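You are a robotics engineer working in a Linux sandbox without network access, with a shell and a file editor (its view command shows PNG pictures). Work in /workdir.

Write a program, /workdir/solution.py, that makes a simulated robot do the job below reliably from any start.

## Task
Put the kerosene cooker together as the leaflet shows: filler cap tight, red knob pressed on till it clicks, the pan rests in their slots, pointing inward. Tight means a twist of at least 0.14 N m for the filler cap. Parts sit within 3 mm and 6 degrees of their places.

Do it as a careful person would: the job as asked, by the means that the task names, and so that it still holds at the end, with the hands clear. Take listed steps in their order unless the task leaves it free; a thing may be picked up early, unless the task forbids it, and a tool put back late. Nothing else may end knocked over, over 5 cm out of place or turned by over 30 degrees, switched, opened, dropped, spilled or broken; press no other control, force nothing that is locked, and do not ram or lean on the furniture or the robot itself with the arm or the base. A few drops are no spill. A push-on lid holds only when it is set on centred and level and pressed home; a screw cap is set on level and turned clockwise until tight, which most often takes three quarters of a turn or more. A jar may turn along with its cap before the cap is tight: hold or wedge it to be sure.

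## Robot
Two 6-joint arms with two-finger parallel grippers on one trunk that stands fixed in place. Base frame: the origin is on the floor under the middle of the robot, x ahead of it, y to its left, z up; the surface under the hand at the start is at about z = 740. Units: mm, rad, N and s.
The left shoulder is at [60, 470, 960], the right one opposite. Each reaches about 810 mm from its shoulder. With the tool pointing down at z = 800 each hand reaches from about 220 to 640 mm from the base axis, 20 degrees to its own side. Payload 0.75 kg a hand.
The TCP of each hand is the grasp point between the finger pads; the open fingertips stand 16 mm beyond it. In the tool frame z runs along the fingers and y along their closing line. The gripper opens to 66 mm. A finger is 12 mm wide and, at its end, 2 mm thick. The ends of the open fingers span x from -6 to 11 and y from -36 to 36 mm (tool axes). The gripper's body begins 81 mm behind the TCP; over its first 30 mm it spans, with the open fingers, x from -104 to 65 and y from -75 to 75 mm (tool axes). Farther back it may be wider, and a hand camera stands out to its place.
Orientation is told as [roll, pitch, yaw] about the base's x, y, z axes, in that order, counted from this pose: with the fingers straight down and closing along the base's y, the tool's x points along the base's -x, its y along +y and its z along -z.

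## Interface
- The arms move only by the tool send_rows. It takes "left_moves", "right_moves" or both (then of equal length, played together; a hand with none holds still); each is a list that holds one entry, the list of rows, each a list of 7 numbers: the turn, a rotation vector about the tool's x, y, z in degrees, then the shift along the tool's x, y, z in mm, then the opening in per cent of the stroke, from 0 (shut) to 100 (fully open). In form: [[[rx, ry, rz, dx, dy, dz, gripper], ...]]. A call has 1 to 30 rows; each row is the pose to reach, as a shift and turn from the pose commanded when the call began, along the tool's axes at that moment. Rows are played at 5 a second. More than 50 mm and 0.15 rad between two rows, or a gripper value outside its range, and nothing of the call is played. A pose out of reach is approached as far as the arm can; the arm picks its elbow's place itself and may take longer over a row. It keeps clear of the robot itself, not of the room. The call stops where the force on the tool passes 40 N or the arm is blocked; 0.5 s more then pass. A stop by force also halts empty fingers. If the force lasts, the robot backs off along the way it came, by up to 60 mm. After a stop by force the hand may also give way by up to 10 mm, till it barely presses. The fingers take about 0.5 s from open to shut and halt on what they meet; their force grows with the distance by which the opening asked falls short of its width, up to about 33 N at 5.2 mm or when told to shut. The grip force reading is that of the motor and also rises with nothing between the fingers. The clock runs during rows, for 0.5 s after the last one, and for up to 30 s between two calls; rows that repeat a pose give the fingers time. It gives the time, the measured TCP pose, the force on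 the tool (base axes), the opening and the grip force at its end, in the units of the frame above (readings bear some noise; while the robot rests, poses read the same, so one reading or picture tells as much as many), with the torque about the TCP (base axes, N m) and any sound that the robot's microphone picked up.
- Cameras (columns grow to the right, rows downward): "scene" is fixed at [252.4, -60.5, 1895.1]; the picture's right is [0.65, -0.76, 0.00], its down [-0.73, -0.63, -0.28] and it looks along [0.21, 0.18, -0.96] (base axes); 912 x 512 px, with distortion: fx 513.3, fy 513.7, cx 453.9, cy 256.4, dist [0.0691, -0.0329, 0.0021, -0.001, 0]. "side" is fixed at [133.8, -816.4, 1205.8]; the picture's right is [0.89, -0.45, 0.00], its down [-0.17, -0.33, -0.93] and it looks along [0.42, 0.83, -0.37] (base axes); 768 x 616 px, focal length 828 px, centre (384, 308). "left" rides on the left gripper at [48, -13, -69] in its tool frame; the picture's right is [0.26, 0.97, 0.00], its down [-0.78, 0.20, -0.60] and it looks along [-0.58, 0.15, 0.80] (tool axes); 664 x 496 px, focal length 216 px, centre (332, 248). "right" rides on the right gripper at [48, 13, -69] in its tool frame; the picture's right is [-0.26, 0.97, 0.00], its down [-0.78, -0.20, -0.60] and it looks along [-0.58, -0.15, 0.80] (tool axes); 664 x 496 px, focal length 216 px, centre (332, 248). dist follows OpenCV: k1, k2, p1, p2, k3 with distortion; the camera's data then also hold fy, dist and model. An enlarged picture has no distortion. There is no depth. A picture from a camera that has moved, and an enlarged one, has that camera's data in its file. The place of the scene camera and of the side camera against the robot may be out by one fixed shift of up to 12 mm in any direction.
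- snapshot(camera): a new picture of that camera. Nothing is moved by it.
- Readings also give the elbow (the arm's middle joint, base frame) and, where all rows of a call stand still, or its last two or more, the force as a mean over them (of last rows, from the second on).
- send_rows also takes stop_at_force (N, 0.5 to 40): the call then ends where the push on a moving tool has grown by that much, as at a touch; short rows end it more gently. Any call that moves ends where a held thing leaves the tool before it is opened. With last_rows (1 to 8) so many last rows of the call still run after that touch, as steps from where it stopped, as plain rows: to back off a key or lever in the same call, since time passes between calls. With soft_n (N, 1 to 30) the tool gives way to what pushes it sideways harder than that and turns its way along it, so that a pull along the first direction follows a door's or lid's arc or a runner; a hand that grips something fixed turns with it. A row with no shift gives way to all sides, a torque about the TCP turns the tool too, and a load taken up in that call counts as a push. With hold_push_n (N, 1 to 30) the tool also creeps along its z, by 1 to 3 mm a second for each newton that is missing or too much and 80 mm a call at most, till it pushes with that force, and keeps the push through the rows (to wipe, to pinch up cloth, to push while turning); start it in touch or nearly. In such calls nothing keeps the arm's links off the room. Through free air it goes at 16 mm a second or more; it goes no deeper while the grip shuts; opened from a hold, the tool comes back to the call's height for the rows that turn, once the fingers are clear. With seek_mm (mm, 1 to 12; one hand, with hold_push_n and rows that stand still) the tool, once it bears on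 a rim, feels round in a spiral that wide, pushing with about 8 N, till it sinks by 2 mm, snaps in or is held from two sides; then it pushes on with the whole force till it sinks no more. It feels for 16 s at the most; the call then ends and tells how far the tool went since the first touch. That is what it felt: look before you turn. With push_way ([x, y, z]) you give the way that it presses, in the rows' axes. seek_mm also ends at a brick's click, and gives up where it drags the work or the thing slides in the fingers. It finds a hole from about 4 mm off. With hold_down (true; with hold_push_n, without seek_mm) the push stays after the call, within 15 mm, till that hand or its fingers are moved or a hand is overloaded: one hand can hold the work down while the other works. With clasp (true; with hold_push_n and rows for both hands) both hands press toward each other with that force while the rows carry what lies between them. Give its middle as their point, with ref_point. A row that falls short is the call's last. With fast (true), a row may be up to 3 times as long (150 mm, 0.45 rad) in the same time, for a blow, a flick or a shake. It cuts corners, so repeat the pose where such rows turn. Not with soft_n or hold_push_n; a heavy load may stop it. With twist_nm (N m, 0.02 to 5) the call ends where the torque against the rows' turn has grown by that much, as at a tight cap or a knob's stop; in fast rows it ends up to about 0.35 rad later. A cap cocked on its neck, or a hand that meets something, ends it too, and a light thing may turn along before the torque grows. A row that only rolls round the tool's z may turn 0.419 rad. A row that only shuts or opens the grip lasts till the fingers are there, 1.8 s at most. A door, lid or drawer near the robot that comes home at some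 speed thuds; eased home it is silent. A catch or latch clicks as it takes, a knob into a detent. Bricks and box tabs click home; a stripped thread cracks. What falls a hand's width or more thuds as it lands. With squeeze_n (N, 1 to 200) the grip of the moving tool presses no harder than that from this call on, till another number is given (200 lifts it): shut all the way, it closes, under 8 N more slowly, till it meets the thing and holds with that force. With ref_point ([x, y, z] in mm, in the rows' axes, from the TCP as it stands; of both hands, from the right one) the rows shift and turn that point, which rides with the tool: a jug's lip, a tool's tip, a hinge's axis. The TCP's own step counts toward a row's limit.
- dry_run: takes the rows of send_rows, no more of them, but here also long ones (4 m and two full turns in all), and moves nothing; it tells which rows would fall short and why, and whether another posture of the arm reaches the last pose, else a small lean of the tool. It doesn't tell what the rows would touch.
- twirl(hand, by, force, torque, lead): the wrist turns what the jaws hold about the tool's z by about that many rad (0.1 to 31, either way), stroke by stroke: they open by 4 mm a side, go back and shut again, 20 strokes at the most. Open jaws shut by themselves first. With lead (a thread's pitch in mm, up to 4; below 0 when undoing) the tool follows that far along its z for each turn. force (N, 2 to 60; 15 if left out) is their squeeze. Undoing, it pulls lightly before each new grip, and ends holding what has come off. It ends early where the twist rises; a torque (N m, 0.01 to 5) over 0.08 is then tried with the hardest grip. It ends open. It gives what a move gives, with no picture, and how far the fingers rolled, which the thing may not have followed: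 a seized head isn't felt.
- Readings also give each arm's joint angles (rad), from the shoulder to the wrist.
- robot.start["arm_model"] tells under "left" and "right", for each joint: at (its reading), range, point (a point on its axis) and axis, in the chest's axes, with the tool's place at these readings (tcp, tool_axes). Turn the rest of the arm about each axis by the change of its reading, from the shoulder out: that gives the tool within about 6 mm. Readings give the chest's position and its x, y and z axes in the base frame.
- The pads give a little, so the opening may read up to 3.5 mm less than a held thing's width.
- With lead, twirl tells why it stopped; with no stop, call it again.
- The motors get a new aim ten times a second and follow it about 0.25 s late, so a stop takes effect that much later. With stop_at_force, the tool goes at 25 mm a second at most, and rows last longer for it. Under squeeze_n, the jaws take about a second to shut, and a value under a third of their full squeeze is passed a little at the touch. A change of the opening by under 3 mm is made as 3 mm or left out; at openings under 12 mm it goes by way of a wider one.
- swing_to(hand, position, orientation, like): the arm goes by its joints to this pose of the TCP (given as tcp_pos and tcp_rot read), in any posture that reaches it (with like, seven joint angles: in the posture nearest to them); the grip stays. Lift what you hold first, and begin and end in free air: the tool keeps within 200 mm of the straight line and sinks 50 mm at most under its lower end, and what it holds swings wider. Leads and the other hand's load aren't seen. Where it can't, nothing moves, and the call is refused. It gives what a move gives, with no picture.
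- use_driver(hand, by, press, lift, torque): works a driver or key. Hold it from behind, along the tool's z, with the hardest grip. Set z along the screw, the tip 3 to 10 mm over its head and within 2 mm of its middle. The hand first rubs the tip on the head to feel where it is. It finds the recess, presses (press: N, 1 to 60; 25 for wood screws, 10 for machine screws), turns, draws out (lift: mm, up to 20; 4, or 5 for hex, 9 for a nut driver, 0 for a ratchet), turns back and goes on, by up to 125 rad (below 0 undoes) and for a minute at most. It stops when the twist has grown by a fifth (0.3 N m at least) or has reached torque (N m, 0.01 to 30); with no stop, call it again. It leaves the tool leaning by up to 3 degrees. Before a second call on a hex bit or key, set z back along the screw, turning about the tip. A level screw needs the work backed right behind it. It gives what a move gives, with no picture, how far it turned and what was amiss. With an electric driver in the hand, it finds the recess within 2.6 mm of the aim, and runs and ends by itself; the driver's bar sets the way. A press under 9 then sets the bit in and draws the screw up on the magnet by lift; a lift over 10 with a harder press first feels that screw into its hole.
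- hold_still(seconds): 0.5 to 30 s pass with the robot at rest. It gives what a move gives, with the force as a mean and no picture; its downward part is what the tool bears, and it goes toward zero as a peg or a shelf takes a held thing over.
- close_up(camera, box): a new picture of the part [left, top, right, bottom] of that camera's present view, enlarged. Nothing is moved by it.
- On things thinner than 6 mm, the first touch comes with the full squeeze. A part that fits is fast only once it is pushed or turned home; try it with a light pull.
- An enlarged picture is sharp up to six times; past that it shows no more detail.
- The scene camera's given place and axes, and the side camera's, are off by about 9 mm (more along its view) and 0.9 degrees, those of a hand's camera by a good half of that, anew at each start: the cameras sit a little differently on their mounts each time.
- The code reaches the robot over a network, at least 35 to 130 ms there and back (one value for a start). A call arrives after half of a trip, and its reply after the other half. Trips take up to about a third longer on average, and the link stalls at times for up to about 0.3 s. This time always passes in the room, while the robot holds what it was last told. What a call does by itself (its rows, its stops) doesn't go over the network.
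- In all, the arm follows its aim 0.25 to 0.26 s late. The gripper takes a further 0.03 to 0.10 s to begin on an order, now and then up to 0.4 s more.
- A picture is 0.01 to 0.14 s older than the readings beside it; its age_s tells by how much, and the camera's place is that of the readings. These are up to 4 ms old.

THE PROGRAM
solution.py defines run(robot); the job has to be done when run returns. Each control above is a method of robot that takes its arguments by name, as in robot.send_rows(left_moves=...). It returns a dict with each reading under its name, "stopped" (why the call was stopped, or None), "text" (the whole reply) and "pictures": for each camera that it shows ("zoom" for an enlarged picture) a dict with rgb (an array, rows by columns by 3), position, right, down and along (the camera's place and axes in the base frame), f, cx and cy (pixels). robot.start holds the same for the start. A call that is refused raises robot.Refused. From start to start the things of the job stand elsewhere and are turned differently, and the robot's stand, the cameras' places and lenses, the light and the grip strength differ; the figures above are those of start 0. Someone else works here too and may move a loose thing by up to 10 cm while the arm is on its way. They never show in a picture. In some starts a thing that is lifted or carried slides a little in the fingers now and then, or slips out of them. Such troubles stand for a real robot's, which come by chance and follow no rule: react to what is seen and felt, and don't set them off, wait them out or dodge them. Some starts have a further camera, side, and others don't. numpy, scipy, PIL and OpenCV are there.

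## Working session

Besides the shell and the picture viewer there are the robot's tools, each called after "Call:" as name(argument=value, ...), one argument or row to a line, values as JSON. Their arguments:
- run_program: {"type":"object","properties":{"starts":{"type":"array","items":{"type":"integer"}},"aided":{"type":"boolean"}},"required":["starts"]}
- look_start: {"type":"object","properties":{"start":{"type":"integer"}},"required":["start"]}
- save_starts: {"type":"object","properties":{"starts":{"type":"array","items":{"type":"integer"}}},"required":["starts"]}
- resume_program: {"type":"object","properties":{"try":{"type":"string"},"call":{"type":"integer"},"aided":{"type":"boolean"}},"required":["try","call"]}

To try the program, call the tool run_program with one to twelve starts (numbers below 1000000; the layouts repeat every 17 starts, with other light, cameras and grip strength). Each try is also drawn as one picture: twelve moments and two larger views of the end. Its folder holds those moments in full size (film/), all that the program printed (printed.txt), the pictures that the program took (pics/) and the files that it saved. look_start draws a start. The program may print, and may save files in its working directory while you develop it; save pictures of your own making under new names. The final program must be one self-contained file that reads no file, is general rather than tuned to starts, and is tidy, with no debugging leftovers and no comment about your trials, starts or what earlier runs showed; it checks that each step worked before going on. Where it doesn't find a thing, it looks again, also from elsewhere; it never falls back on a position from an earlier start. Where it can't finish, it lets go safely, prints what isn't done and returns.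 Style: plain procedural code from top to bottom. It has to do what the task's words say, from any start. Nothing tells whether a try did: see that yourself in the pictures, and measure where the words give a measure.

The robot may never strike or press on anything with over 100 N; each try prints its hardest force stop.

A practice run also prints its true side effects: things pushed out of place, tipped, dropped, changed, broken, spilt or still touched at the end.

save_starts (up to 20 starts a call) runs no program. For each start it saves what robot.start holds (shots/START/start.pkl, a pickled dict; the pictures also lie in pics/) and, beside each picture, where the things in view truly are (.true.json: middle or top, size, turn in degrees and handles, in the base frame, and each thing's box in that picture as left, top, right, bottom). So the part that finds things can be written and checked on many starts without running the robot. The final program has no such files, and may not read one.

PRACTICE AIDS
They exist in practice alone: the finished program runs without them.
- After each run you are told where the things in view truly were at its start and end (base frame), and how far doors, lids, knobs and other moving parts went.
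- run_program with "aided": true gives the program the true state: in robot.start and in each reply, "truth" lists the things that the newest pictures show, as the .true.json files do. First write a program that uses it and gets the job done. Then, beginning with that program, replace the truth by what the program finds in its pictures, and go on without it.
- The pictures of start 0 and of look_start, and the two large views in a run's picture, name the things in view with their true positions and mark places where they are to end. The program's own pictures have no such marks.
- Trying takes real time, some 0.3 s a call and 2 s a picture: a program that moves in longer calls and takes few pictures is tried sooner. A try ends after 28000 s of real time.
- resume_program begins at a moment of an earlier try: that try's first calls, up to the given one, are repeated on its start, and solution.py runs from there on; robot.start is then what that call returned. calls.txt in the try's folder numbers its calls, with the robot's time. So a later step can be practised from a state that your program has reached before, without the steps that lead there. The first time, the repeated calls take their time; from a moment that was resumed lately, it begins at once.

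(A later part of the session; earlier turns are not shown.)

```bash
cd /workdir && cat src/a_head.py src/b_shapes.py src/c_vision.py
```

```text
"""Assemble the kerosene cooker: filler cap, knob, sleeves, spreader, drum, top ring and pan rests.

Every thing is known by its shape. Fitting those shapes to the scene camera's picture gives a map of the
table; fitting them to a hand camera's picture tells where that hand truly is and how it holds a part.
Lengths are in mm, angles in rad unless a name says degrees, poses are 4 x 4 matrices.
"""
from heapq import heappop, heappush

import cv2
import numpy as np
from numpy.linalg import inv, norm
from scipy.ndimage import gaussian_filter1d
from scipy.spatial import ConvexHull
from scipy.spatial.transform import Rotation

TABLE = 740.0
UP = np.array([0.0, 0.0, 1.0])
HANDS = ("left", "right")
RANDOM = np.random.default_rng(0)


# ---------------------------------------------------------------- poses

def rotation(vector):
    return Rotation.from_rotvec(vector).as_matrix()


def frame(turn=np.eye(3), place=(0, 0, 0)):
    pose = np.eye(4)
    pose[:3, :3], pose[:3, 3] = turn, place
    return pose


def shift(x=0.0, y=0.0, z=0.0):
    return frame(place=(x, y, z))


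def spin(angle, axis=UP):
    return frame(rotation(angle * np.asarray(axis, float)))


def pose_of(step):
    """The pose, or stack of poses, for steps of six numbers: rotation vector, then shift."""
    step = np.asarray(step, float)
    pose = np.zeros(step.shape[:-1] + (4, 4))
    pose[..., :3, :3], pose[..., :3, 3], pose[..., 3, 3] = rotation(step[..., :3]), step[..., 3:], 1
    return pose


def step_of(pose):
    return np.r_[Rotation.from_matrix(pose[:3, :3]).as_rotvec(), pose[:3, 3]]


def moved(pose, points):
    return np.asarray(points, float) @ pose[:3, :3].T + pose[:3, 3]


def carry_of(pose):
    """The matrix that tells a step along this pose's axes as a step along the axes that the pose is told in."""
    carry = np.kron(np.eye(2), pose[:3, :3])
    carry[3:, :3] = np.cross(pose[:3, 3], pose[:3, :3].T).T
    return carry


def unit(vectors):
    return vectors / (norm(vectors, axis=-1, keepdims=True) + 1e-12)


def heading(pose):
    return np.arctan2(pose[1, 0], pose[0, 0])


def lean(pose):
    return np.arccos(np.clip(pose[2, 2], -1, 1))


def wrapped(angle, period=2 * np.pi):
    return (angle + period / 2) % period - period / 2


def on_table(x, y, yaw=0.0):
    return shift(x, y, TABLE) @ spin(yaw)


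def spread(degrees, mm):
    """A covariance for steps, from the standard deviations of turn and shift (one or three each)."""
    return np.diag(np.r_[np.radians(degrees) * np.ones(3), np.asarray(mm) * np.ones(3)] ** 2 + 1e-10)


# ---------------------------------------------------------------- shapes

WHITE, GREEN, BRASS, RED = (1, 1, 1), (0.32, 0.53, 0.43), (0.66, 0.51, 0.25), (0.85, 0.3, 0.28)
GREY, DULL, BLACK, SHADOW = (0.52, 0.51, 0.5), (0.35, 0.35, 0.35), (0.25, 0.25, 0.25), (0.15, 0.15, 0.15)
PINK, UNKNOWN = (0.95, 0.75, 0.72), (np.nan, np.nan, np.nan)


def tint_of(colours):
    """Log colours, in which hue counts twice as much as brightness."""
    logs = np.log(colours + 0.1)
    return 2 * logs - logs.mean(-1, keepdims=True)


def shaded(colour, facing_up):
    return tint_of(np.multiply.outer(0.86 + 0.14 * np.asarray(facing_up), colour))


def lathe(profile, colours, at=(0, 0), smooth=()):
    """A round solid from (radius, height) points, anticlockwise; the rims listed in smooth show only as outlines."""
    profile, bands, tints, points, tangents = np.array(profile, float), [], [], [], []
    for i, ((r0, z0), (r1, z1)) in enumerate(zip(profile, profile[1:])):
        bands.append([*at, r0, z0, r1, z1 + 0.01 * (z0 == z1)])
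        colour = colours[i] if isinstance(colours, list) else colours
        tints.append(shaded(colour, (r0 - r1) / np.hypot(r1 - r0, z1 - z0)))
        if r0 > 0:
            a = np.arange(0, 2 * np.pi, 1 / r0)
            points.append(np.c_[at[0] + r0 * np.cos(a), at[1] + r0 * np.sin(a), z0 + 0 * a])
            tangents.append(np.c_[-np.sin(a), np.cos(a), 0 * a, 0 * a + (i not in smooth)])
    return {"bands": bands, "band tints": tints, "points": points, "tangents": tangents}


def block(corners, colour, edged=True):
    """A convex solid round the corners; one that is not edged only hides what lies behind it."""
    hull = ConvexHull(corners)
    points, tangents = [], []
    for i, others in enumerate(hull.neighbors):
        for j in others:
            if edged and i < j and hull.equations[i, :3] @ hull.equations[j, :3] < 0.9:
                a, b = hull.points[np.intersect1d(hull.simplices[i], hull.simplices[j])]
                part = np.arange(0.8, norm(b - a) - 0.5)[:, None]
                points.append(a + part * unit(b - a))
                tangents.append(0 * part + np.r_[unit(b - a), 1])
    planes = np.unique(hull.equations.round(5), axis=0)
    return {"blocks": [(planes, shaded(colour, planes[:, 2]))], "points": points, "tangents": tangents, "corners": [hull.points]}


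def slab(outline, y0, y1, colour, degrees=0, edged=True):
    corners = [(x, y, z) for x, z in outline for y in (y0, y1)]
    return block(moved(spin(np.radians(degrees)), corners), colour, edged)


def oblong(x0, x1, z0, z1):
    return [(x0, z0), (x1, z0), (x1, z1), (x0, z1)]


def shape_of(*solids):
    shape = {key: [item for solid in solids for item in solid.get(key, [])]
             for key in ("bands", "band tints", "blocks", "points", "tangents", "corners")}
    shape["bands"], shape["band tints"] = np.reshape(shape["bands"], (-1, 6)), np.array(shape["band tints"])
    shape["points"], shape["tangents"] = np.vstack(shape["points"]), np.vstack(shape["tangents"])
    shape["corners"] = np.vstack(shape["corners"] + [shape["points"][::4]])
    shape["middle"] = (shape["corners"].min(0) + shape["corners"].max(0)) / 2
    shape["size"] = norm(shape["corners"] - shape["middle"], axis=1).max() + 2
    return shape


def tube(outer, inner, height, outside, inside, stands=True):
    """An open tube; what shows through one that stands lies in its shadow."""
    profile = [(inner, 0), (outer, 0), (outer, height), (inner, height), (inner, 0.5)] + [(0, 0.5)] * stands
    return shape_of(lathe(profile, [inside, outside, GREY, inside, SHADOW], smooth=(0,)))


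def finger(side):
    """A finger as the hand camera sees it, in the tool's frame when shut: the blade, and the knuckle behind it."""
    blade = [(7.5, 0.17, 16), (7.5, 1.7, 16), (-2.37, 0.17, 16), (-2.37, 1.7, 16),
             (18, 3.93, -34), (18, 22.2, -34), (-23.1, 5.13, -50), (-23.1, 28.7, -50)]
    knuckle = [(17, -31), (27, -37), (31, -44), (30, -54), (24, -82), (-20, -82), (-24, -49)]
    return shape_of(block(np.multiply(blade, (1, side, 1)), BLACK), slab(knuckle, 3 * side, 28 * side, BLACK, edged=False))


POSTS, SLOTS = (90, 210, 330), (30, 150, 270)
NECK, PIN = (0, -87.5), (135.2, 0)
SHAPES = {
    "tank": shape_of(
        lathe([(0, 0), (115, 0), (115, 37), (117, 40.7), (110.6, 45.5), (103.4, 48), (0, 48)], GREEN, smooth=(2, 4, 5)),
        lathe([(0, 74), (52, 74), (52, 86), (50.7, 86), (49, 82), (49, 79), (0, 79)], [DULL, DULL, GREY, DULL, DULL, (0.42, 0.41, 0.41)],
              smooth=(4,)),
        lathe([(25.3, 79), (25.3, 83), (23.8, 86), (22.1, 86), (22.1, 79)], [DULL, GREY, GREY, DULL], smooth=(1,)),
        lathe([(16.4, 79), (16.4, 86), (13, 90), (0, 90)], [SHADOW, GREY, GREY]),
        lathe([(12.9, 48), (12.9, 79.6), (10.3, 82), (9, 82), (0, 82)], [DULL, GREY, DULL, BLACK], NECK),
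        lathe([(3, 61), (3, 72), (1.9, 74), (0, 74)], GREY, PIN, smooth=(1,)),
        slab(oblong(20, 146, 57, 61), -8.8, 8.8, GREY),
        *[slab(oblong(88.4, 101.8, 48, 165), -8.8, 8.8, BLACK, a) for a in POSTS],
        *[slab([(95, 165), (101.8, 165), (101.8, 177), (99.5, 177), (95, 171)], -8.8, 8.8, BLACK, a) for a in POSTS]),
    "cap": shape_of(lathe([(0, 0), (17, 0), (17, 16.5), (15.7, 18), (0, 18)], BRASS, smooth=(2,))),
    "knob": shape_of(lathe([(0, 0), (8.7, 0), (9.8, 3), (10.4, 15.4), (10.6, 20), (8.3, 22), (0, 22)], [PINK] * 3 + [RED] * 3,
                           smooth=(2, 3, 4, 5))),
    "narrow sleeve": tube(20, 18.1, 73.5, GREY, BLACK),
    "spreader": shape_of(lathe([(0, 0), (15, 0), (16.1, 3), (16.1, 7), (21, 7), (21, 9), (6, 11), (6, 21), (7, 21), (7, 23),
                                (6, 24), (0, 24)], BRASS, smooth=(2, 9))),
    "wide sleeve": tube(29, 27.2, 68.7, GREY, DULL),
    "drum": tube(48, 45.5, 79.4, UNKNOWN, GREY),
    "ring": shape_of(
        lathe([(46, 0), (94, 0), (94, 18), (91, 18), (91, 4), (49, 4), (49, 11), (46, 11), (46, 0)],
              [BLACK, BLACK, BLACK, SHADOW, BLACK, SHADOW, BLACK, BLACK]),
        *[slab(oblong(48.2, 91, low, high), 7.2 * side, 9 * side, colour, a, edged=low > 4)
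          for a in SLOTS for side in (-1, 1) for low, high, colour in ((4, 12.75, BLACK), (12.75, 12.8, DULL))]),
    "rest": shape_of(
        slab([(-9, 1.4), (-7.6, 0), (29.6, 0), (31, 1.4), (31, 31), (27, 35), (-9, 35)], -5, 5, GREY),
        slab([(-9, 18.3), (-31, 29), (-31, 35), (-9, 35)], -5, 5, GREY)),
}
LOOSE_SHAPES = {**SHAPES, "narrow sleeve": tube(20, 18.1, 73.5, GREY, BLACK, False), "wide sleeve": tube(29, 27.2, 68.7, GREY, DULL, False),
                "drum": tube(48, 45.5, 79.4, UNKNOWN, UNKNOWN, False)}
FINGERS = {side: finger(side) for side in (-1, 1)}


# ---------------------------------------------------------------- fitting shapes to pictures
# A body is a pair of shape and pose; in this section poses are told in the camera's frame.

def picture_of(data):
    axes = np.array([data["right"], data["down"], data["along"]], float).T
    return {"light": tint_of(data["rgb"].astype(np.float32) / 180), "blurred": {}, "f": data["f"], "shading": 1,
            "centre": np.array([data["cx"], data["cy"]], float),
            "pose": frame(Rotation.from_matrix(axes).as_matrix(), data["position"])}


def pixels(picture, points):
    return picture["centre"] + picture["f"] * points[..., :2] / np.maximum(points[..., 2:], 1)


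def in_view(picture, spots, margin=3):
    size = picture["light"].shape[1::-1]
    return ((spots > margin) & (spots < np.subtract(size, margin))).all(-1)


def sample(picture, spots, halvings=0):
    """The picture's log colours at a table of spots, from a copy that is halved in size so many times."""
    if halvings not in picture["blurred"]:
        image = picture["light"]
        for _ in range(halvings):
            image = cv2.pyrDown(image)
        picture["blurred"][halvings] = image
    if not spots.size:
        return np.zeros(spots.shape[:2] + (3,), np.float32)
    spots = ((spots - 0.5) / 2 ** halvings).astype(np.float32)
    return cv2.remap(picture["blurred"][halvings], spots, None, cv2.INTER_LINEAR, borderMode=cv2.BORDER_REPLICATE)


def band_hits(bands, eye, rays):
    x, y, (r0, z0, r1, z1) = eye[0] - bands[:, 0], eye[1] - bands[:, 1], bands[:, 2:].T
    dx, dy, dz = rays.T[:, :, None]
    slope = (r1 - r0) / (z1 - z0)
    radius = r0 + slope * (eye[2] - z0)
    a, b = dx ** 2 + dy ** 2 - (slope * dz) ** 2, x * dx + y * dy - radius * slope * dz
    root = np.sqrt(b * b - a * (x * x + y * y - radius ** 2))
    far = np.stack([-b - root, -b + root]) / a
    part = (eye[2] + far * dz - z0) / (z1 - z0)
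    return np.where((far > 0) & (part >= 0) & (part <= 1), far, np.inf).min(0)


@np.errstate(all="ignore")
def cast(bodies, rays):
    """How far each ray from the camera gets, and the log colour that it meets."""
    reach, tints = np.full(len(rays), np.inf), np.tile(shaded(WHITE, 1), (len(rays), 1))
    for shape, pose in bodies:
        middle = moved(pose, shape["middle"])
        near = np.flatnonzero(middle @ middle - np.maximum(rays @ middle, 0) ** 2 < shape["size"] ** 2)
        if not len(near):
            continue
        eye, local, hits = inv(pose)[:3, 3], rays[near] @ pose[:3, :3], []
        if len(shape["bands"]):
            far = band_hits(shape["bands"], eye, local)
            hits.append((far.min(1), shape["band tints"][far.argmin(1)]))
        for planes, faces in shape["blocks"]:
            rate = local @ planes[:, :3].T
            far = -(planes[:, :3] @ eye + planes[:, 3]) / rate
            entry, leave = np.where(rate < 0, far, -np.inf), np.where(rate > 0, far, np.inf).min(1)
            far = entry.max(1)
            hits.append((np.where((far < leave) & (far > 0), far, np.inf), faces[entry.argmax(1)]))
        for far, tint in hits:
            first = far < reach[near]
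            reach[near[first]], tints[near[first]] = far[first], tint[first]
    return reach, tints


def outline(shape, eye):
    """Points a millimetre apart on the shape's edges and on the flanks of its round solids.

    With each comes its tangent, and a fourth number that is 0 where the edge is smooth.
    """
    points, tangents = [shape["points"]], [shape["tangents"]]
    for x, y, r0, z0, r1, z1 in shape["bands"]:
        if z1 - z0 > 1:
            slope = (r1 - r0) / (z1 - z0)
            cosine = (r0 + slope * (eye[2] - z0)) / (np.hypot(eye[0] - x, eye[1] - y) + 1e-6)
            for side in (-1, 1) if abs(cosine) < 1 else ():
                a = np.arctan2(eye[1] - y, eye[0] - x) + side * np.arccos(cosine)
                way = unit(np.array([slope * np.cos(a), slope * np.sin(a), 1]))
                part = np.arange(0.5, np.hypot(r1 - r0, z1 - z0))[:, None]
                points.append((x + r0 * np.cos(a), y + r0 * np.sin(a), z0) + part * way)
                tangents.append(0 * part + np.r_[way, 1])
    return np.vstack(points), np.vstack(tangents)


def edge_marks(picture, bodies, others, count):
    """About count visible spots on the bodies' edges, each with its normal and the colours due on both sides."""
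    points, tangents, owners = [], [], []
    for number, (shape, pose) in enumerate(bodies):
        local, ways = outline(shape, inv(pose)[:3, 3])
        points.append(moved(pose, local))
        tangents.append(np.c_[ways[:, :3] @ pose[:3, :3].T, ways[:, 3]])
        owners.append(np.full(len(local), number))
    points, tangents, owners = np.vstack(points), np.vstack(tangents), np.concatenate(owners)
    spots = pixels(picture, points)
    along = pixels(picture, points + tangents[:, :3]) - spots
    length = np.cumsum(norm(along, axis=1) * (in_view(picture, spots) & (points[:, 2] > 10)))
    pitch = max(length[-1] / count / 2, 2)
    keep = np.flatnonzero(np.diff(length // pitch, prepend=0))
    points, owners, normals = points[keep], owners[keep], unit(along[keep])[:, ::-1] * (-1, 1)
    aside = np.c_[normals, np.zeros(len(keep))] * points[:, 2:] / picture["f"]
    rays = np.vstack([points + 0.08 * unit(aside), points - 0.08 * unit(aside), points + 1.2 * aside, points - 1.2 * aside])
    reach, tints = cast(list(bodies) + list(others), unit(rays))
    reach, tints = reach.reshape(4, -1), tints.reshape(4, -1, 3)
    seen = reach[:2].max(0) > norm(points, axis=1) + np.where(tangents[keep, 3], -0.8, 2)
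    return {"points": points[seen], "normals": normals[seen], "aside": aside[seen], "owners": owners[seen],
            "contrast": picture["shading"] * np.nan_to_num(tints[2] - tints[3])[seen], "pitch": pitch}


def likeness(contrast, due):
    """How well colour steps found (any table by mark by 3) match the steps due, from below 0 to 1.

    Where the hue is to change, brightness counts little, since metal shines.
    """
    dimming = np.minimum(1.6 * due.std(1, keepdims=True), 0.75)
    contrast, due = [steps - dimming * steps.mean(-1, keepdims=True) for steps in (contrast, due)]
    size = norm(due, axis=1)
    plain = size < 0.3
    forward = np.einsum("...ij,ij->...i", contrast, unit(due))
    total = np.sqrt(np.einsum("...j,...j->...", contrast, contrast))
    match = np.clip((1.6 * forward - 0.6 * total) / np.maximum(0.5 * size, 0.12), -0.3, 1)
    return np.where(plain, 0.4 * np.minimum(total / 0.2, 1), match)


def rate_poses(picture, marks, changes, halvings):
    """For a stack of changes of pose, how well the marks then lie on the picture's edges."""
    sides = []
    for side in (1, -1):
        points = marks["points"] + side * 1.2 * 2 ** halvings * marks["aside"]
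        points = points @ changes[:, :3, :3].transpose(0, 2, 1) + changes[:, None, :3, 3]
        sides.append(sample(picture, pixels(picture, points), halvings))
    return likeness(sides[0] - sides[1], marks["contrast"]).sum(1) / max(len(marks["points"]), 12)


def sharp_edges(picture):
    """For eight normals, half-size maps from 0 to 1 of where a sharp edge is near; shadows are too soft."""
    light, maps = cv2.pyrDown(picture["light"]), []
    slopes = [(cv2.Sobel(image, -1, 1, 0), cv2.Sobel(image, -1, 0, 1)) for image in (light, cv2.GaussianBlur(light, (0, 0), 2))]
    for a in np.arange(8) * np.pi / 8:
        (step, across), (soft, _) = [[norm(float(np.cos(b)) * dx + float(np.sin(b)) * dy, axis=2) for b in (a, a + np.pi / 2)]
                                     for dx, dy in slopes]
        edge = np.clip((step - 1.3 * across) / (0.7 * step + 0.05), 0, 1) * np.clip((step - 1.2 * soft - 0.05) / 0.15, 0, 1)
        maps.append(cv2.GaussianBlur(cv2.dilate(edge, np.ones((3, 3))), (0, 0), 0.8))
    return maps - np.min(maps, 0)


def rate_outlines(picture, marks, changes):
    """For a stack of changes of pose, the share of the marks that then lie near a sharp edge, whichever side of it is darker."""
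    points = marks["points"] @ changes[:, :3, :3].transpose(0, 2, 1) + changes[:, None, :3, 3]
    spots = np.clip(pixels(picture, points), 1, np.subtract(picture["light"].shape[1::-1], 2)).astype(int) // 2
    maps = np.round(np.arctan2(*marks["normals"].T[::-1]) * 8 / np.pi).astype(int) % 8
    return picture["edges"][maps, spots[..., 1], spots[..., 0]].sum(1) / max(len(maps), 12)


def mark_slopes(picture, marks, pivot):
    """Pixels that each mark moves along its normal for a step about the pivot."""
    points, normals = marks["points"], marks["normals"]
    push = np.c_[normals, -(normals * points[:, :2]).sum(1) / points[:, 2]] * picture["f"] / points[:, 2:]
    push = push @ pivot[:3, :3]
    return np.c_[np.cross(moved(inv(pivot), points), push), push]


def nearest_edges(picture, marks, window):
    """The offset in pixels from each mark to a fitting edge within the window, and how much to trust it."""
    offsets = np.arange(-window - 3, window + 3.1, 0.5)
    normals = marks["normals"][:, None]
    line = pixels(picture, marks["points"])[:, None] + offsets[:, None] * normals
    light = np.mean([sample(picture, line + k * normals[..., ::-1] * (1, -1)) for k in (-1, 0, 1)], 0)
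    slope = gaussian_filter1d(light, 1.4, axis=1, order=1)[:, 5:-5].transpose(1, 0, 2) * 5
    offsets, size = offsets[6:-6], norm(slope, axis=2)
    peak = (size[1:-1] > size[:-2]) & (size[1:-1] >= size[2:])
    worth = likeness(slope[1:-1], marks["contrast"]) * peak
    best, each = (worth * np.exp(-(offsets[:, None] / window) ** 2)).argmax(0), np.arange(len(normals))
    before, at, after = size[best, each], size[best + 1, each], size[best + 2, each]
    fine = np.clip((before - after) / np.minimum(before - 2 * at + after, -1e-6), -1, 1) / 4
    return offsets[best] + fine, np.maximum(worth[best, each], 0)


def placed(bodies, change):
    return [(shape, change @ pose) for shape, pose in bodies]


def search(picture, bodies, others, pivot, prior):
    """The likeliest step about the pivot, by a swarm of guesses that narrows from coarse to fine."""
    marks = edge_marks(picture, bodies, others, 160)
    if len(marks["points"]) < 12:
        return np.zeros(6)
    slopes = mark_slopes(picture, marks, pivot)
    metric, weight = slopes.T @ slopes / len(slopes), inv(prior)
    doubt = np.sqrt(np.trace(metric @ prior))
    swarm = RANDOM.multivariate_normal(np.zeros(6), 1.5 * prior, int(np.clip(120 * doubt, 200, 4000)), method="eigh")
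    coarsest = int(np.clip(np.log2(doubt / 3 + 1), 0, 3))
    for halvings in [coarsest] + [level for level in range(coarsest, -1, -1) for _ in range(2)]:
        marks_near = rate_poses(picture, marks, pivot @ pose_of(swarm) @ inv(pivot), halvings)
        order = np.argsort(0.002 * ((swarm @ weight) * swarm).sum(1) - marks_near)
        best = swarm[order[:40]]
        jitter = inv(4 * weight + metric / 0.5 / 4 ** halvings)
        swarm = np.vstack([best, np.repeat(best, 10, 0) + RANDOM.multivariate_normal(np.zeros(6), jitter, 400, method="eigh")])
    return swarm[0]


def fit(picture, bodies, others, pivot, prior, step=None):
    """Move the bodies as one, by a step about the pivot with the given covariance, onto the picture's edges.

    Gives the step, the change of pose, the information gained, and for each body the share of its edges that was
    found and their length in pixels.
    """
    step = search(picture, bodies, others, pivot, prior) if step is None else step
    weight = inv(prior)
    gained, share, length = np.zeros((6, 6)), np.zeros(len(bodies)), np.zeros(len(bodies))
    for window in (6, 4, 2.5, 2):
        marks = edge_marks(picture, placed(bodies, pivot @ pose_of(step) @ inv(pivot)), others, 500)
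        if len(marks["points"]) < 8:
            break
        offsets, trust = nearest_edges(picture, marks, window)
        slopes, extra = mark_slopes(picture, marks, pivot @ pose_of(step)), np.zeros(6)
        for _ in range(6):
            misses = offsets - slopes @ extra
            weights = trust / (1 + (4 * misses / window) ** 2) ** 2 * min(1, marks["pitch"] / 4)
            gained = slopes.T @ (slopes * weights[:, None])
            extra = np.linalg.solve(gained + weight, slopes.T @ (weights * offsets) - weight @ step)
        step = step_of(pose_of(step) @ pose_of(extra))
        due = likeness(marks["contrast"], marks["contrast"]).clip(0.4)
        length = np.bincount(marks["owners"], due, len(bodies))
        share = np.bincount(marks["owners"], trust * (abs(misses) < 1), len(bodies)) / (length + 1e-6)
        length = length * marks["pitch"]
    return {"step": step, "change": pivot @ pose_of(step) @ inv(pivot), "gained": gained, "share": share, "length": length,
            "score": share @ length / (length.sum() + 1e-6)}


def colour_marks(picture, bodies, others, count):
    """About count points on the bodies and just round the first, with the colours due there beside the table's white."""
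    shape, pose = bodies[0]
    spots = pixels(picture, moved(pose, shape["corners"]))
    low, high = spots.min(0) - 12, spots.max(0) + 12
    pitch = np.sqrt(np.prod(high - low) / count)
    grid = np.stack(np.meshgrid(*[np.arange(a + pitch / 2, b, pitch) for a, b in zip(low, high)]), -1).reshape(-1, 2)
    rays = unit(np.c_[grid - picture["centre"], np.full(len(grid), picture["f"])])
    reach, tints = cast(bodies, rays)
    keep = (cast(others, rays)[0] >= reach) & ~np.isnan(tints[:, 0])
    inside = np.isfinite(reach)
    points = rays * np.where(inside, reach, norm(pose[:3, 3]))[:, None]
    return {"points": points[keep], "tints": tints[keep] - shaded(WHITE, 1), "inside": inside[keep]}


def rate_colours(picture, marks, changes, halvings):
    """For a stack of changes of pose, how well the picture shows the colours due, from 0 to 1; the spot may lie in shade."""
    points = marks["points"] @ changes[:, :3, :3].transpose(0, 2, 1) + changes[:, None, :3, 3]
    off = sample(picture, pixels(picture, points), halvings) - picture["white"] - marks["tints"].astype(np.float32)
    bright, leeway, inside = off.mean(-1), 1 + 1.5 * marks["tints"].std(1), marks["inside"]
    hue, shade = off - bright[..., None], np.clip(bright @ ~inside / max((~inside).sum(), 1), -0.45, 0)
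    bright = bright - np.outer(shade, 1 - inside / 2)
    match = 1 / (1 + ((bright / 0.35) ** 2 + (hue ** 2).sum(-1) / 0.4 ** 2) / leeway ** 2)
    return match @ inside / max(inside.sum(), 1) * np.sqrt(match @ ~inside / max((~inside).sum(), 1))
```

```bash
cd /workdir && cat src/d_arm.py src/e_map.py
```

```text
# ---------------------------------------------------------------- arms
# Joints: waist, shoulder, elbow, forearm roll, wrist pitch, wrist roll; all zero is the arm stretched along x.

AXES = np.eye(3)[[2, 1, 1, 0, 1, 0]]
FLANGE = spin(np.pi / 2, (0, 1, 0))
LOWEST, HIGHEST = np.array([-2.4, -2.6, 0.47, -1.4, 0.27, -2.85]), np.array([2.4, -0.17, 2.55, 1.4, 2.1, 2.85])
SLACK = np.array([0.006, 0.011, 0.005, 0, 0, 0.005])
STIFFNESS = np.array([60, 120, 100, 40, 40, 10]) * 1000.0
FIXED_ERRORS = np.r_[0.015, 0.03, 0.04, 0.03, 0.04, 0.04, 0.02, 0.04, 0.04, [0.01] * 3, [1.5] * 3, 0.004, 0.004, 0.015, 15, 15, 3]
LOCAL_ERRORS = np.r_[[0.006] * 3, [1.5] * 3]


class Trouble(Exception):
    """A step did not go as planned."""


def new_arm(start, hand):
    model = start["arm_model"][hand]
    shoulder, elbow, wrist = np.array(model["point"])[[1, 3, 5]]
    arm = {"hand": hand, "shoulder": shoulder + start["chest position"],
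           "links": norm([elbow - shoulder, wrist - elbow, model["tcp"] - wrist], axis=1),
           "opening": 66.0, "sag": np.zeros(6), "holds": None,
           "errors": np.zeros(27), "doubt": np.diag(np.r_[FIXED_ERRORS, LOCAL_ERRORS] ** 2), "looked from": np.zeros(6)}
    take_reading(arm, start)
    arm["aim"] = arm["read"]
    arm["mount"], arm["mount doubt"] = inv(picture_of(start["pictures"][hand])["pose"]) @ arm["read"], spread(0.5, 5)
    return arm


def take_reading(arm, reply):
    hand = arm["hand"]
    turn = Rotation.from_euler("xyz", reply[hand + "_tcp_rot"]).as_matrix() @ np.diag([-1, 1, -1])
    arm["read"], arm["width"] = frame(turn, reply[hand + "_tcp_pos"]), reply[hand + "_grip_width"]
    arm["joints"], arm["reply"] = joints_for(arm, arm["read"]), reply


def chain(arm, joints):
    """The frames of the six joints, and last the tool's pose."""
    frames, pose = [], shift(*arm["shoulder"])
    for turn, length in zip(rotation(AXES * np.reshape(joints, (6, 1))), (0, 0, *arm["links"][:2], 0, 0)):
        pose = pose @ frame(turn, (length, 0, 0))
        frames.append(pose)
    return np.array(frames + [pose @ shift(arm["links"][2]) @ FLANGE])


def joints_for(arm, poses):
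    """The joints for a pose or a stack of poses; out of reach the elbow comes out straight."""
    upper, fore, hand = arm["links"]
    x, y, z = np.moveaxis(poses[..., :3, 3] - hand * poses[..., :3, 2] - arm["shoulder"], -1, 0)
    span = np.sqrt(x * x + y * y + z * z)
    elbow = np.arccos(np.clip((span ** 2 - upper ** 2 - fore ** 2) / (2 * upper * fore), -1, 1))
    waist = np.arctan2(y, x)
    shoulder = -np.arcsin(z / span) - np.arctan2(fore * np.sin(elbow), upper + fore * np.cos(elbow))
    forearm = Rotation.from_euler("ZY", np.stack([waist, shoulder + elbow], -1).reshape(-1, 2)).as_matrix()
    rest = forearm.reshape(poses[..., :3, :3].shape).swapaxes(-1, -2) @ poses[..., :3, :3] @ FLANGE[:3, :3].T
    return np.stack([waist, shoulder, elbow, np.arctan2(rest[..., 1, 0], -rest[..., 2, 0]),
                     np.arccos(np.clip(rest[..., 0, 0], -1, 1)), np.arctan2(rest[..., 0, 1], rest[..., 0, 2])], -1)


def true_joints(arm, poses):
    return joints_for(arm, shift(*-arm["errors"][18:21]) @ poses)


def reachable(arm, poses, spare=0.0):
    joints = true_joints(arm, poses)
    return ((joints > LOWEST + spare) & (joints < HIGHEST - spare)).all(-1)


def joint_steps(frames, place):
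    """How each joint turns the tool and moves this place on it, along the base's axes."""
    axes = np.einsum("ijk,ik->ij", frames[:6, :3, :3], AXES)
    return np.c_[axes, np.cross(axes, place - frames[:6, :3, 3])].T


def error_basis(arm, joints):
    """How the arm's unknown errors move the tool, as a step along the tool's axes.

    They are the joints' zeros, their give under gravity, the tool's mount, the map's place, and a local remainder.
    """
    frames = chain(arm, joints)
    tool = frames[6]
    by_joint, levers = joint_steps(frames, tool[:3, 3]), joint_steps(frames, moved(tool, (0, 0, -130)))[5] / 400
    by_map = np.eye(6)
    by_map[3:, :3] = np.cross(np.eye(3), tool[:3, 3] - (450, 0, TABLE)).T
    to_tool = np.kron(np.eye(2), tool[:3, :3].T)
    return np.c_[to_tool @ np.c_[by_joint, (by_joint * levers)[:, [1, 2, 4]]], np.eye(6), to_tool @ by_map, to_tool]


def kept_errors(arm, joints):
    """The share of each error that carries over from the last look to these joints."""
    apart = norm((joints - arm["looked from"]) * (1, 1, 1, 1, 1, 0.5))
    return np.r_[np.ones(21), np.full(6, np.exp(-apart))]


def error_at(arm, joints):
    return pose_of(error_basis(arm, joints) @ (arm["errors"] * kept_errors(arm, joints)))


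def tool_pose(arm):
    """Where the tool truly is."""
    return arm["read"] @ error_at(arm, arm["joints"])


def reading_for(arm, pose):
    """The joints as they read when the tool truly is at this pose."""
    joints = true_joints(arm, pose)
    for _ in range(3):
        joints = joints_for(arm, pose @ inv(error_at(arm, np.clip(joints, LOWEST - 0.1, HIGHEST + 0.1))))
    return joints


def send(job, arm, aims, **options):
    """Play these aims, with the arm's opening; gives why the robot stopped, or None."""
    hand = arm["hand"]
    for first in range(0, len(aims), 30):
        steps = [step_of(inv(arm["aim"]) @ aim) for aim in aims[first:first + 30]]
        rows = [[*np.degrees(step[:3]), *step[3:], arm["opening"] / 0.66] for step in steps]
        reply = job["robot"].send_rows(**{hand + "_moves": [np.clip(rows, -1e4, [1e4] * 6 + [100]).tolist()]}, **options)
        take_reading(arm, reply)
        job["heard"] += str(reply.get("heard"))
        stopped = reply["stopped"] or next((key for key in reply if "out of reach" in key), None)
        arm["aim"] = arm["read"] if stopped else aims[first + len(steps) - 1]
        if stopped:
            return stopped
    return None


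def between(first, last, mm, angle=0.1):
    """Poses on the straight way from the first to the last, at most so far apart; the first is left out."""
    step = step_of(inv(first) @ last)
    count = int(max(norm(step[3:]) / mm, norm(step[:3]) / angle)) + 1
    return list(first @ pose_of(np.outer(np.arange(1, count + 1) / count, step)))


def drive(job, arm, course, **options):
    """Take the arm through these joint readings, leading each joint by its sag and by its friction's slack."""
    aims, before, far = [arm["aim"]], arm["joints"], norm(course[-1] - arm["joints"]) > 0.2
    for joints in course:
        reach = norm(chain(arm, joints)[4, :2, 3] - arm["shoulder"][:2])
        lead = arm["sag"] + np.clip((joints - before) / 0.002, -1, 1) * SLACK
        lead += np.array([0, -0.012, -0.006, 0, 0, 0]) * max(reach - 350, 0) / 220
        aims += between(aims[-1], chain(arm, np.clip(joints + lead, LOWEST - 0.15, HIGHEST + 0.08))[6], 45, 0.14)
        before = joints
    stopped = send(job, arm, aims[1:], **options)
    if stopped:
        raise Trouble(f"the {arm['hand']} arm stopped: {stopped}")
    arm["sag"] = np.clip(arm["sag"] + (0.8 if far else 0.35) * (before - arm["joints"]), -0.1, 0.1)


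def glide(job, arm, goal, mm=20, **options):
    """Move the tool straight to a true pose."""
    drive(job, arm, [reading_for(arm, pose) for pose in between(tool_pose(arm), goal, mm)], **options)


def miss_of(arm, goal, point):
    """How far a point that rides with the tool is from where the goal puts it (base axes), and the angle that is left."""
    pose = tool_pose(arm)
    return moved(goal, point) - moved(pose, point), norm(step_of(inv(pose) @ goal)[:3])


def settle(job, arm, goal, mm=1.5, point=(0, 0, 0), tries=8):
    """Move to a true pose in free air, and correct till the point is that near sideways."""
    for attempt in range(tries):
        miss, angle = miss_of(arm, goal, point)
        if norm(miss * (1, 1, 0.5)) < mm * (1 + attempt / tries) and angle < 0.012 * (1 + mm):
            break
        glide(job, arm, goal)


def creep(job, arm, goal, point, mm):
    """Sink to a true pose in short steps that keep the point within so many mm of its line; ends early where it is held up."""
    heights, forces, sag = [], [], arm["sag"]
    while True:
        miss, _ = miss_of(arm, goal, point)
        heights.append(-miss[2])
        forces.append(arm["reply"][arm["hand"] + "_wrist_force"][2])
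        say("c", miss, forces[-1])  # DEBUG
        if heights[-1] < 0.7:
            return
        patience = 4 if min(forces[-2:]) > np.median(forces) + 3.5 else 9
        if len(heights) > patience and max(heights[-patience - 1:]) - heights[-1] < 1.2:
            arm["sag"] = sag
            return
        step = 2.0 if norm(miss[:2]) < mm else 0.9
        drive(job, arm, [reading_for(arm, shift(z=heights[-1] - step) @ goal)])


def press(job, arm, point, force):
    """Bend the joints one step further toward a push of this force, straight down at a point that rides with the tool."""
    frames = chain(arm, arm["joints"])
    lacking = arm["reply"][arm["hand"] + "_wrist_force"] - force * UP
    joints = joints_for(arm, arm["aim"]) + 0.55 * lacking @ joint_steps(frames, moved(frames[6], point))[3:] / STIFFNESS
    send(job, arm, between(arm["aim"], chain(arm, joints)[6], 3))


def set_opening(job, arm, mm, **options):
    arm["opening"] = float(np.clip(mm, 0, 66))
    return send(job, arm, [arm["aim"]], **options)


# ---------------------------------------------------------------- the map
# A thing has a name, a kind and a pose. A mounted one has a seat on the tank, a held one a grip in the tool.

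PARTS = ("cap", "knob", "narrow sleeve", "spreader", "wide sleeve", "drum", "ring", "rest 1", "rest 2", "rest 3")
FOOTPRINTS = {"tank": 117, "ring": 94, "drum": 48, "wide sleeve": 29, "narrow sleeve": 20, "spreader": 21, "cap": 17,
              "knob": 11, "rest": 31}
NOT_ROUND = ("tank", "ring", "rest")


def new_thing(name):
    return {"name": name, "kind": name.rstrip(" 123"), "pose": None, "seat": None, "grip": None, "done": False,
            "toll": 3.0 if name == "ring" else 1.2}


def among(thing, things):
    return any(thing is other for other in things)


def standing(job, but=()):
    """The things that are on the map and in no hand."""
    return [thing for thing in job["things"].values() if thing["pose"] is not None and thing["grip"] is None and not among(thing, but)]


def with_mounted(job, thing):
    """A thing and what it bears: the tank all that is mounted, the ring its rests."""
    return [thing] + [other for other in job["things"].values()
                      if other["seat"] is not None and (thing["kind"] == "tank" or bearer_of(job, other) is thing)]


def bearer_of(job, thing):
    return job["things"]["ring" if thing["kind"] == "rest" else "tank"]


def model_of(job, thing):
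    """The bodies of a thing and of what is mounted on it, in its own frame."""
    return [(SHAPES[other["kind"]], np.eye(4) if other is thing else other["seat"]) for other in with_mounted(job, thing)]


def bodies_of(things, view):
    return [(SHAPES[thing["kind"]], view @ thing["pose"]) for thing in things]


def put(job, thing, pose):
    """Enter a thing's pose in the map; what it bears goes with it."""
    tank, change = job["things"]["tank"], None if thing["pose"] is None else pose @ inv(thing["pose"])
    for other in with_mounted(job, thing):
        other["pose"] = pose if other is thing else pose @ other["seat"] if thing is tank else change @ other["pose"]
        if other["seat"] is not None:
            other["seat"] = inv(tank["pose"]) @ other["pose"]


def table_grid():
    return np.stack(np.meshgrid(np.arange(200, 860, 4.0), np.arange(-650, 650, 4.0), TABLE), -1)[:, :, 0]


def enlarged_picture(job, camera, view=None):
    """The table as a camera sees it, three times as large, put together from close-ups of equal brightness."""
    whole = job["robot"].snapshot(camera=camera)["pictures"][camera]
    size, plain = np.array(whole["rgb"].shape[1::-1]), picture_of(whole)
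    view = inv(plain["pose"]) if view is None else view
    spots = pixels(plain, moved(view, table_grid()[::4, ::4].reshape(-1, 3)))
    canvas = np.zeros((*(3 * size[::-1]), 3), np.float32)
    for cell in np.ndindex(3, 3):
        left, top, right, bottom = box = [int(value) for edge in (0.01, 0.35) for value in (0.32 * np.array(cell) + edge) * size]
        if ((spots > box[:2]) & (spots < box[2:])).all(1).sum() > 40:
            tile = job["robot"].close_up(camera=camera, box=box)["pictures"]["zoom"]
            gain = np.percentile(whole["rgb"][top:bottom, left:right], 70) / np.percentile(tile["rgb"], 70)
            scale = 3 * plain["f"] / tile["f"]
            offset = 3 * plain["centre"] - 0.5 - scale * (np.array([tile["cx"], tile["cy"]]) - 0.5)
            cv2.warpAffine(np.float32(gain * tile["rgb"]), np.c_[np.eye(2) * scale, offset], canvas.shape[1::-1], canvas,
                           cv2.INTER_LINEAR, cv2.BORDER_TRANSPARENT)
    picture = picture_of(dict(whole, rgb=canvas, f=3 * plain["f"], cx=3 * whole["cx"], cy=3 * whole["cy"]))
    spots = pixels(picture, moved(view, table_grid()[40:-40, 15:-40]))
    white = np.percentile(sample(picture, spots, 2)[in_view(picture, spots)], 60, axis=0)
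    return dict(picture, view=view, fingers=[], white=white, edges=sharp_edges(picture))


def find_top(job, picture):
    """Note the outline of the table top."""
    grid = table_grid()
    light = sample(picture, pixels(picture, moved(picture["view"], grid)), 2)
    _, labels, stats, _ = cv2.connectedComponentsWithStats((norm(light - picture["white"], axis=2) < 0.5).astype(np.uint8))
    job["top"] = ConvexHull(grid[labels == 1 + stats[1:, 4].argmax(), :2]).equations


def inside_top(job, places):
    """How far places lie inside the table's outline."""
    return -(places[..., :2] @ job["top"][:, :2].T + job["top"][:, 2]).max(-1)


def off_leaflet(x, y, z):
    """How far points are from the room at the back of the table in which the leaflet stands."""
    return np.maximum(np.maximum(685 + 0.4 * (z - TABLE) - x, -80 - y), z - 1010)


def busy_places(job, picture, kind):
    """Places on the table, 4 mm apart, where there is room for this kind of thing and more than the bare top shows."""
    grid = table_grid()
    probes = moved(picture["view"], grid + (70 * (kind == "ring"), 0, 0.8 * SHAPES[kind]["middle"][2]))
    spots = pixels(picture, probes)
    busy = (norm(sample(picture, spots, 2) - picture["white"], axis=2) > 0.6).astype(np.uint8)
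    busy = (cv2.dilate(busy, np.ones((3, 3))) > 0) & in_view(picture, spots, 30) & (off_leaflet(*grid.T).T > -25)
    for other in standing(job):
        busy &= norm(grid[..., :2] - other["pose"][:2, 3], axis=2) > FOOTPRINTS[other["kind"]]
    hidden = np.isfinite(cast(picture["fingers"] + bodies_of(standing(job), picture["view"]), unit(probes[busy]))[0])
    return grid[busy][~hidden & (inside_top(job, grid[busy]) > 0), :2]


def without_known(job, picture):
    """The picture, less the sharp edges of the things on the map."""
    free = np.ones(picture["edges"].shape[1:], np.uint8)
    for shape, pose in bodies_of(standing(job), picture["view"]):
        points = moved(pose, shape["corners"])
        if points[:, 2].min() > 10:
            cv2.fillConvexPoly(free, cv2.convexHull(np.int32(pixels(picture, points) / 2)), 0)
    return dict(picture, edges=picture["edges"] * cv2.erode(free, np.ones((7, 7))))


def candidates(picture, model, stances, places, count):
    """The best few poses for a model, tried at every place in every stance."""
    found, cells, view = [], np.unique(places // 120, axis=0, return_inverse=True)[1].ravel(), picture["view"]
    for cell in np.unique(cells):
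        here = places[cells == cell]
        middle = here.mean(0)
        changes = np.tile(np.eye(4), (len(here), 1, 1))
        changes[:, :3, 3] = (here - middle) @ view[:3, :2].T
        for stance in stances:
            bodies = placed(model, view @ on_table(*middle) @ stance)
            rates = rate_colours(picture, colour_marks(picture, bodies, [], 120), changes, 1)
            if rates.max() > 0.35:
                rates = rates * (0.1 + rate_outlines(picture, edge_marks(picture, bodies[:1], [], 80), changes))
                found += [(rates[i], on_table(*here[i]) @ stance) for i in np.argsort(-rates)[:3]]
    best = []
    for _, pose in sorted(found, key=lambda item: -item[0]):
        if len(best) < count and all(norm(other[:3, 3] - pose[:3, 3]) > 18 for other in best):
            if VERB: print('   cand %.2f' % _, pose[:2, 3], np.degrees(heading(pose)).round())  # DEBUG
            best.append(pose)
    return best


def best_turn(picture, model, pose):
    """The turn about its own axis at which a model with a round outline fits best."""
    body = picture["view"] @ pose
    body = fit(picture, placed(model, body), [], body, spread(0, (4, 4, 6)))["change"] @ body
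    angles = np.radians(np.arange(0, 360, 4))
    rates = [rate_poses(picture, edge_marks(picture, placed(model, body @ spin(a)), [], 400), np.eye(4)[None], 2)[0] for a in angles]
    return on_table(*(inv(picture["view"]) @ body)[:2, 3], angles[np.argmax(rates)])


def judge(job, picture, model, pose, prior):
    """Fit a model from this pose, with and without regard to light and dark; gives how sure its place is, and the fitted pose."""
    view, still, tried = picture["view"], np.eye(4)[None], []
    others, pivot = picture["fingers"] + bodies_of(standing(job), view), view @ shift(*moved(pose, model[0][0]["middle"]))
    for shading in (1, 0):
        result = fit(dict(picture, shading=shading), placed(model, view @ pose), others, pivot, prior)
        bodies = placed(model, result["change"] @ view @ pose)
        colours = rate_colours(picture, colour_marks(picture, bodies, others, 600), still, 1)[0]
        edges = rate_outlines(picture, edge_marks(picture, bodies, others, 200), still)[0]
        tried.append((np.sqrt(colours * result["score"]) * edges ** 2 * min(result["length"].sum() / 60, 1), inv(view) @ bodies[0][1]))
    return max(tried, key=lambda item: item[0])


def find_tank(job, picture):
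    """Find the tank; as it stands upright on the table, it also tells the camera's height and tilt."""
    tank = job["things"]["tank"]
    model = model_of(job, tank)
    tried = [judge(job, picture, model, best_turn(picture, model, pose), spread((1, 1, 5), (3, 3, 10)))
             for pose in candidates(picture, model, [np.eye(4)], busy_places(job, picture, "tank"), 2)]
    score, pose = max(tried, key=lambda item: item[0], default=(0, None))
    say("\ntank %.2f" % score)  # DEBUG
    if score > 0.2:
        put(job, tank, on_table(*pose[:2, 3], heading(pose)))
        picture["view"] = picture["view"] @ pose @ inv(tank["pose"])


def offers_for(job, picture, kind):
    """Poses on the table at which this kind of part may be, each with how sure it is."""
    model = [(SHAPES[kind], np.eye(4))]
    stances = [spin(angle) for angle in np.radians(np.arange(0, 360, 15 if kind == "rest" else 360))]
    poses = candidates(picture, model, stances, busy_places(job, picture, kind), {"ring": 1, "rest": 6}.get(kind, 3))
    if kind == "ring":
        poses = [best_turn(picture, model, pose) for pose in poses]
    if kind == "rest":
        poses += [pose @ spin(np.pi) for pose in poses]
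    return [(*judge(job, picture, model, pose, spread((0, 0, 6 * (kind in NOT_ROUND)), (3, 3, 0))), kind) for pose in poses]


def missing_parts(job):
    return [thing for thing in job["things"].values()
            if thing["kind"] != "tank" and thing["pose"] is None and thing["seat"] is None and thing["grip"] is None]


def find_parts(job, picture, kinds, least):
    """Give each missing part of these kinds the surest pose that no other thing takes up."""
    kinds = sorted({thing["kind"] for thing in missing_parts(job)} & set(kinds))
    offers = [offer for kind in kinds for offer in offers_for(job, without_known(job, picture), kind)]
    for score, pose, kind in sorted(offers, key=lambda offer: -offer[0]):
        thing = next((thing for thing in missing_parts(job) if thing["kind"] == kind), None)
        free = all(norm(other["pose"][:2, 3] - pose[:2, 3]) > max(FOOTPRINTS[other["kind"]], FOOTPRINTS[kind]) for other in standing(job))
        if free and not thing and score > 0.15: say("spare", kind, "%.2f" % score, pose[:2, 3].round())  # DEBUG
        if score > least and thing and free:
            say(thing["name"], "%.2f" % score, pose[:2, 3].round())  # DEBUG
            put(job, thing, pose)


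def find_missing(job, picture):
    """Search a picture for what is not on the map, first for the things that are hardest to mistake."""
    if job["things"]["tank"]["pose"] is None:
        find_tank(job, picture)
    for kinds, least in ((["ring"], 0.2), (set(SHAPES) - {"rest"}, 0.3), (SHAPES, 0.25)):
        find_parts(job, picture, kinds, least)
```

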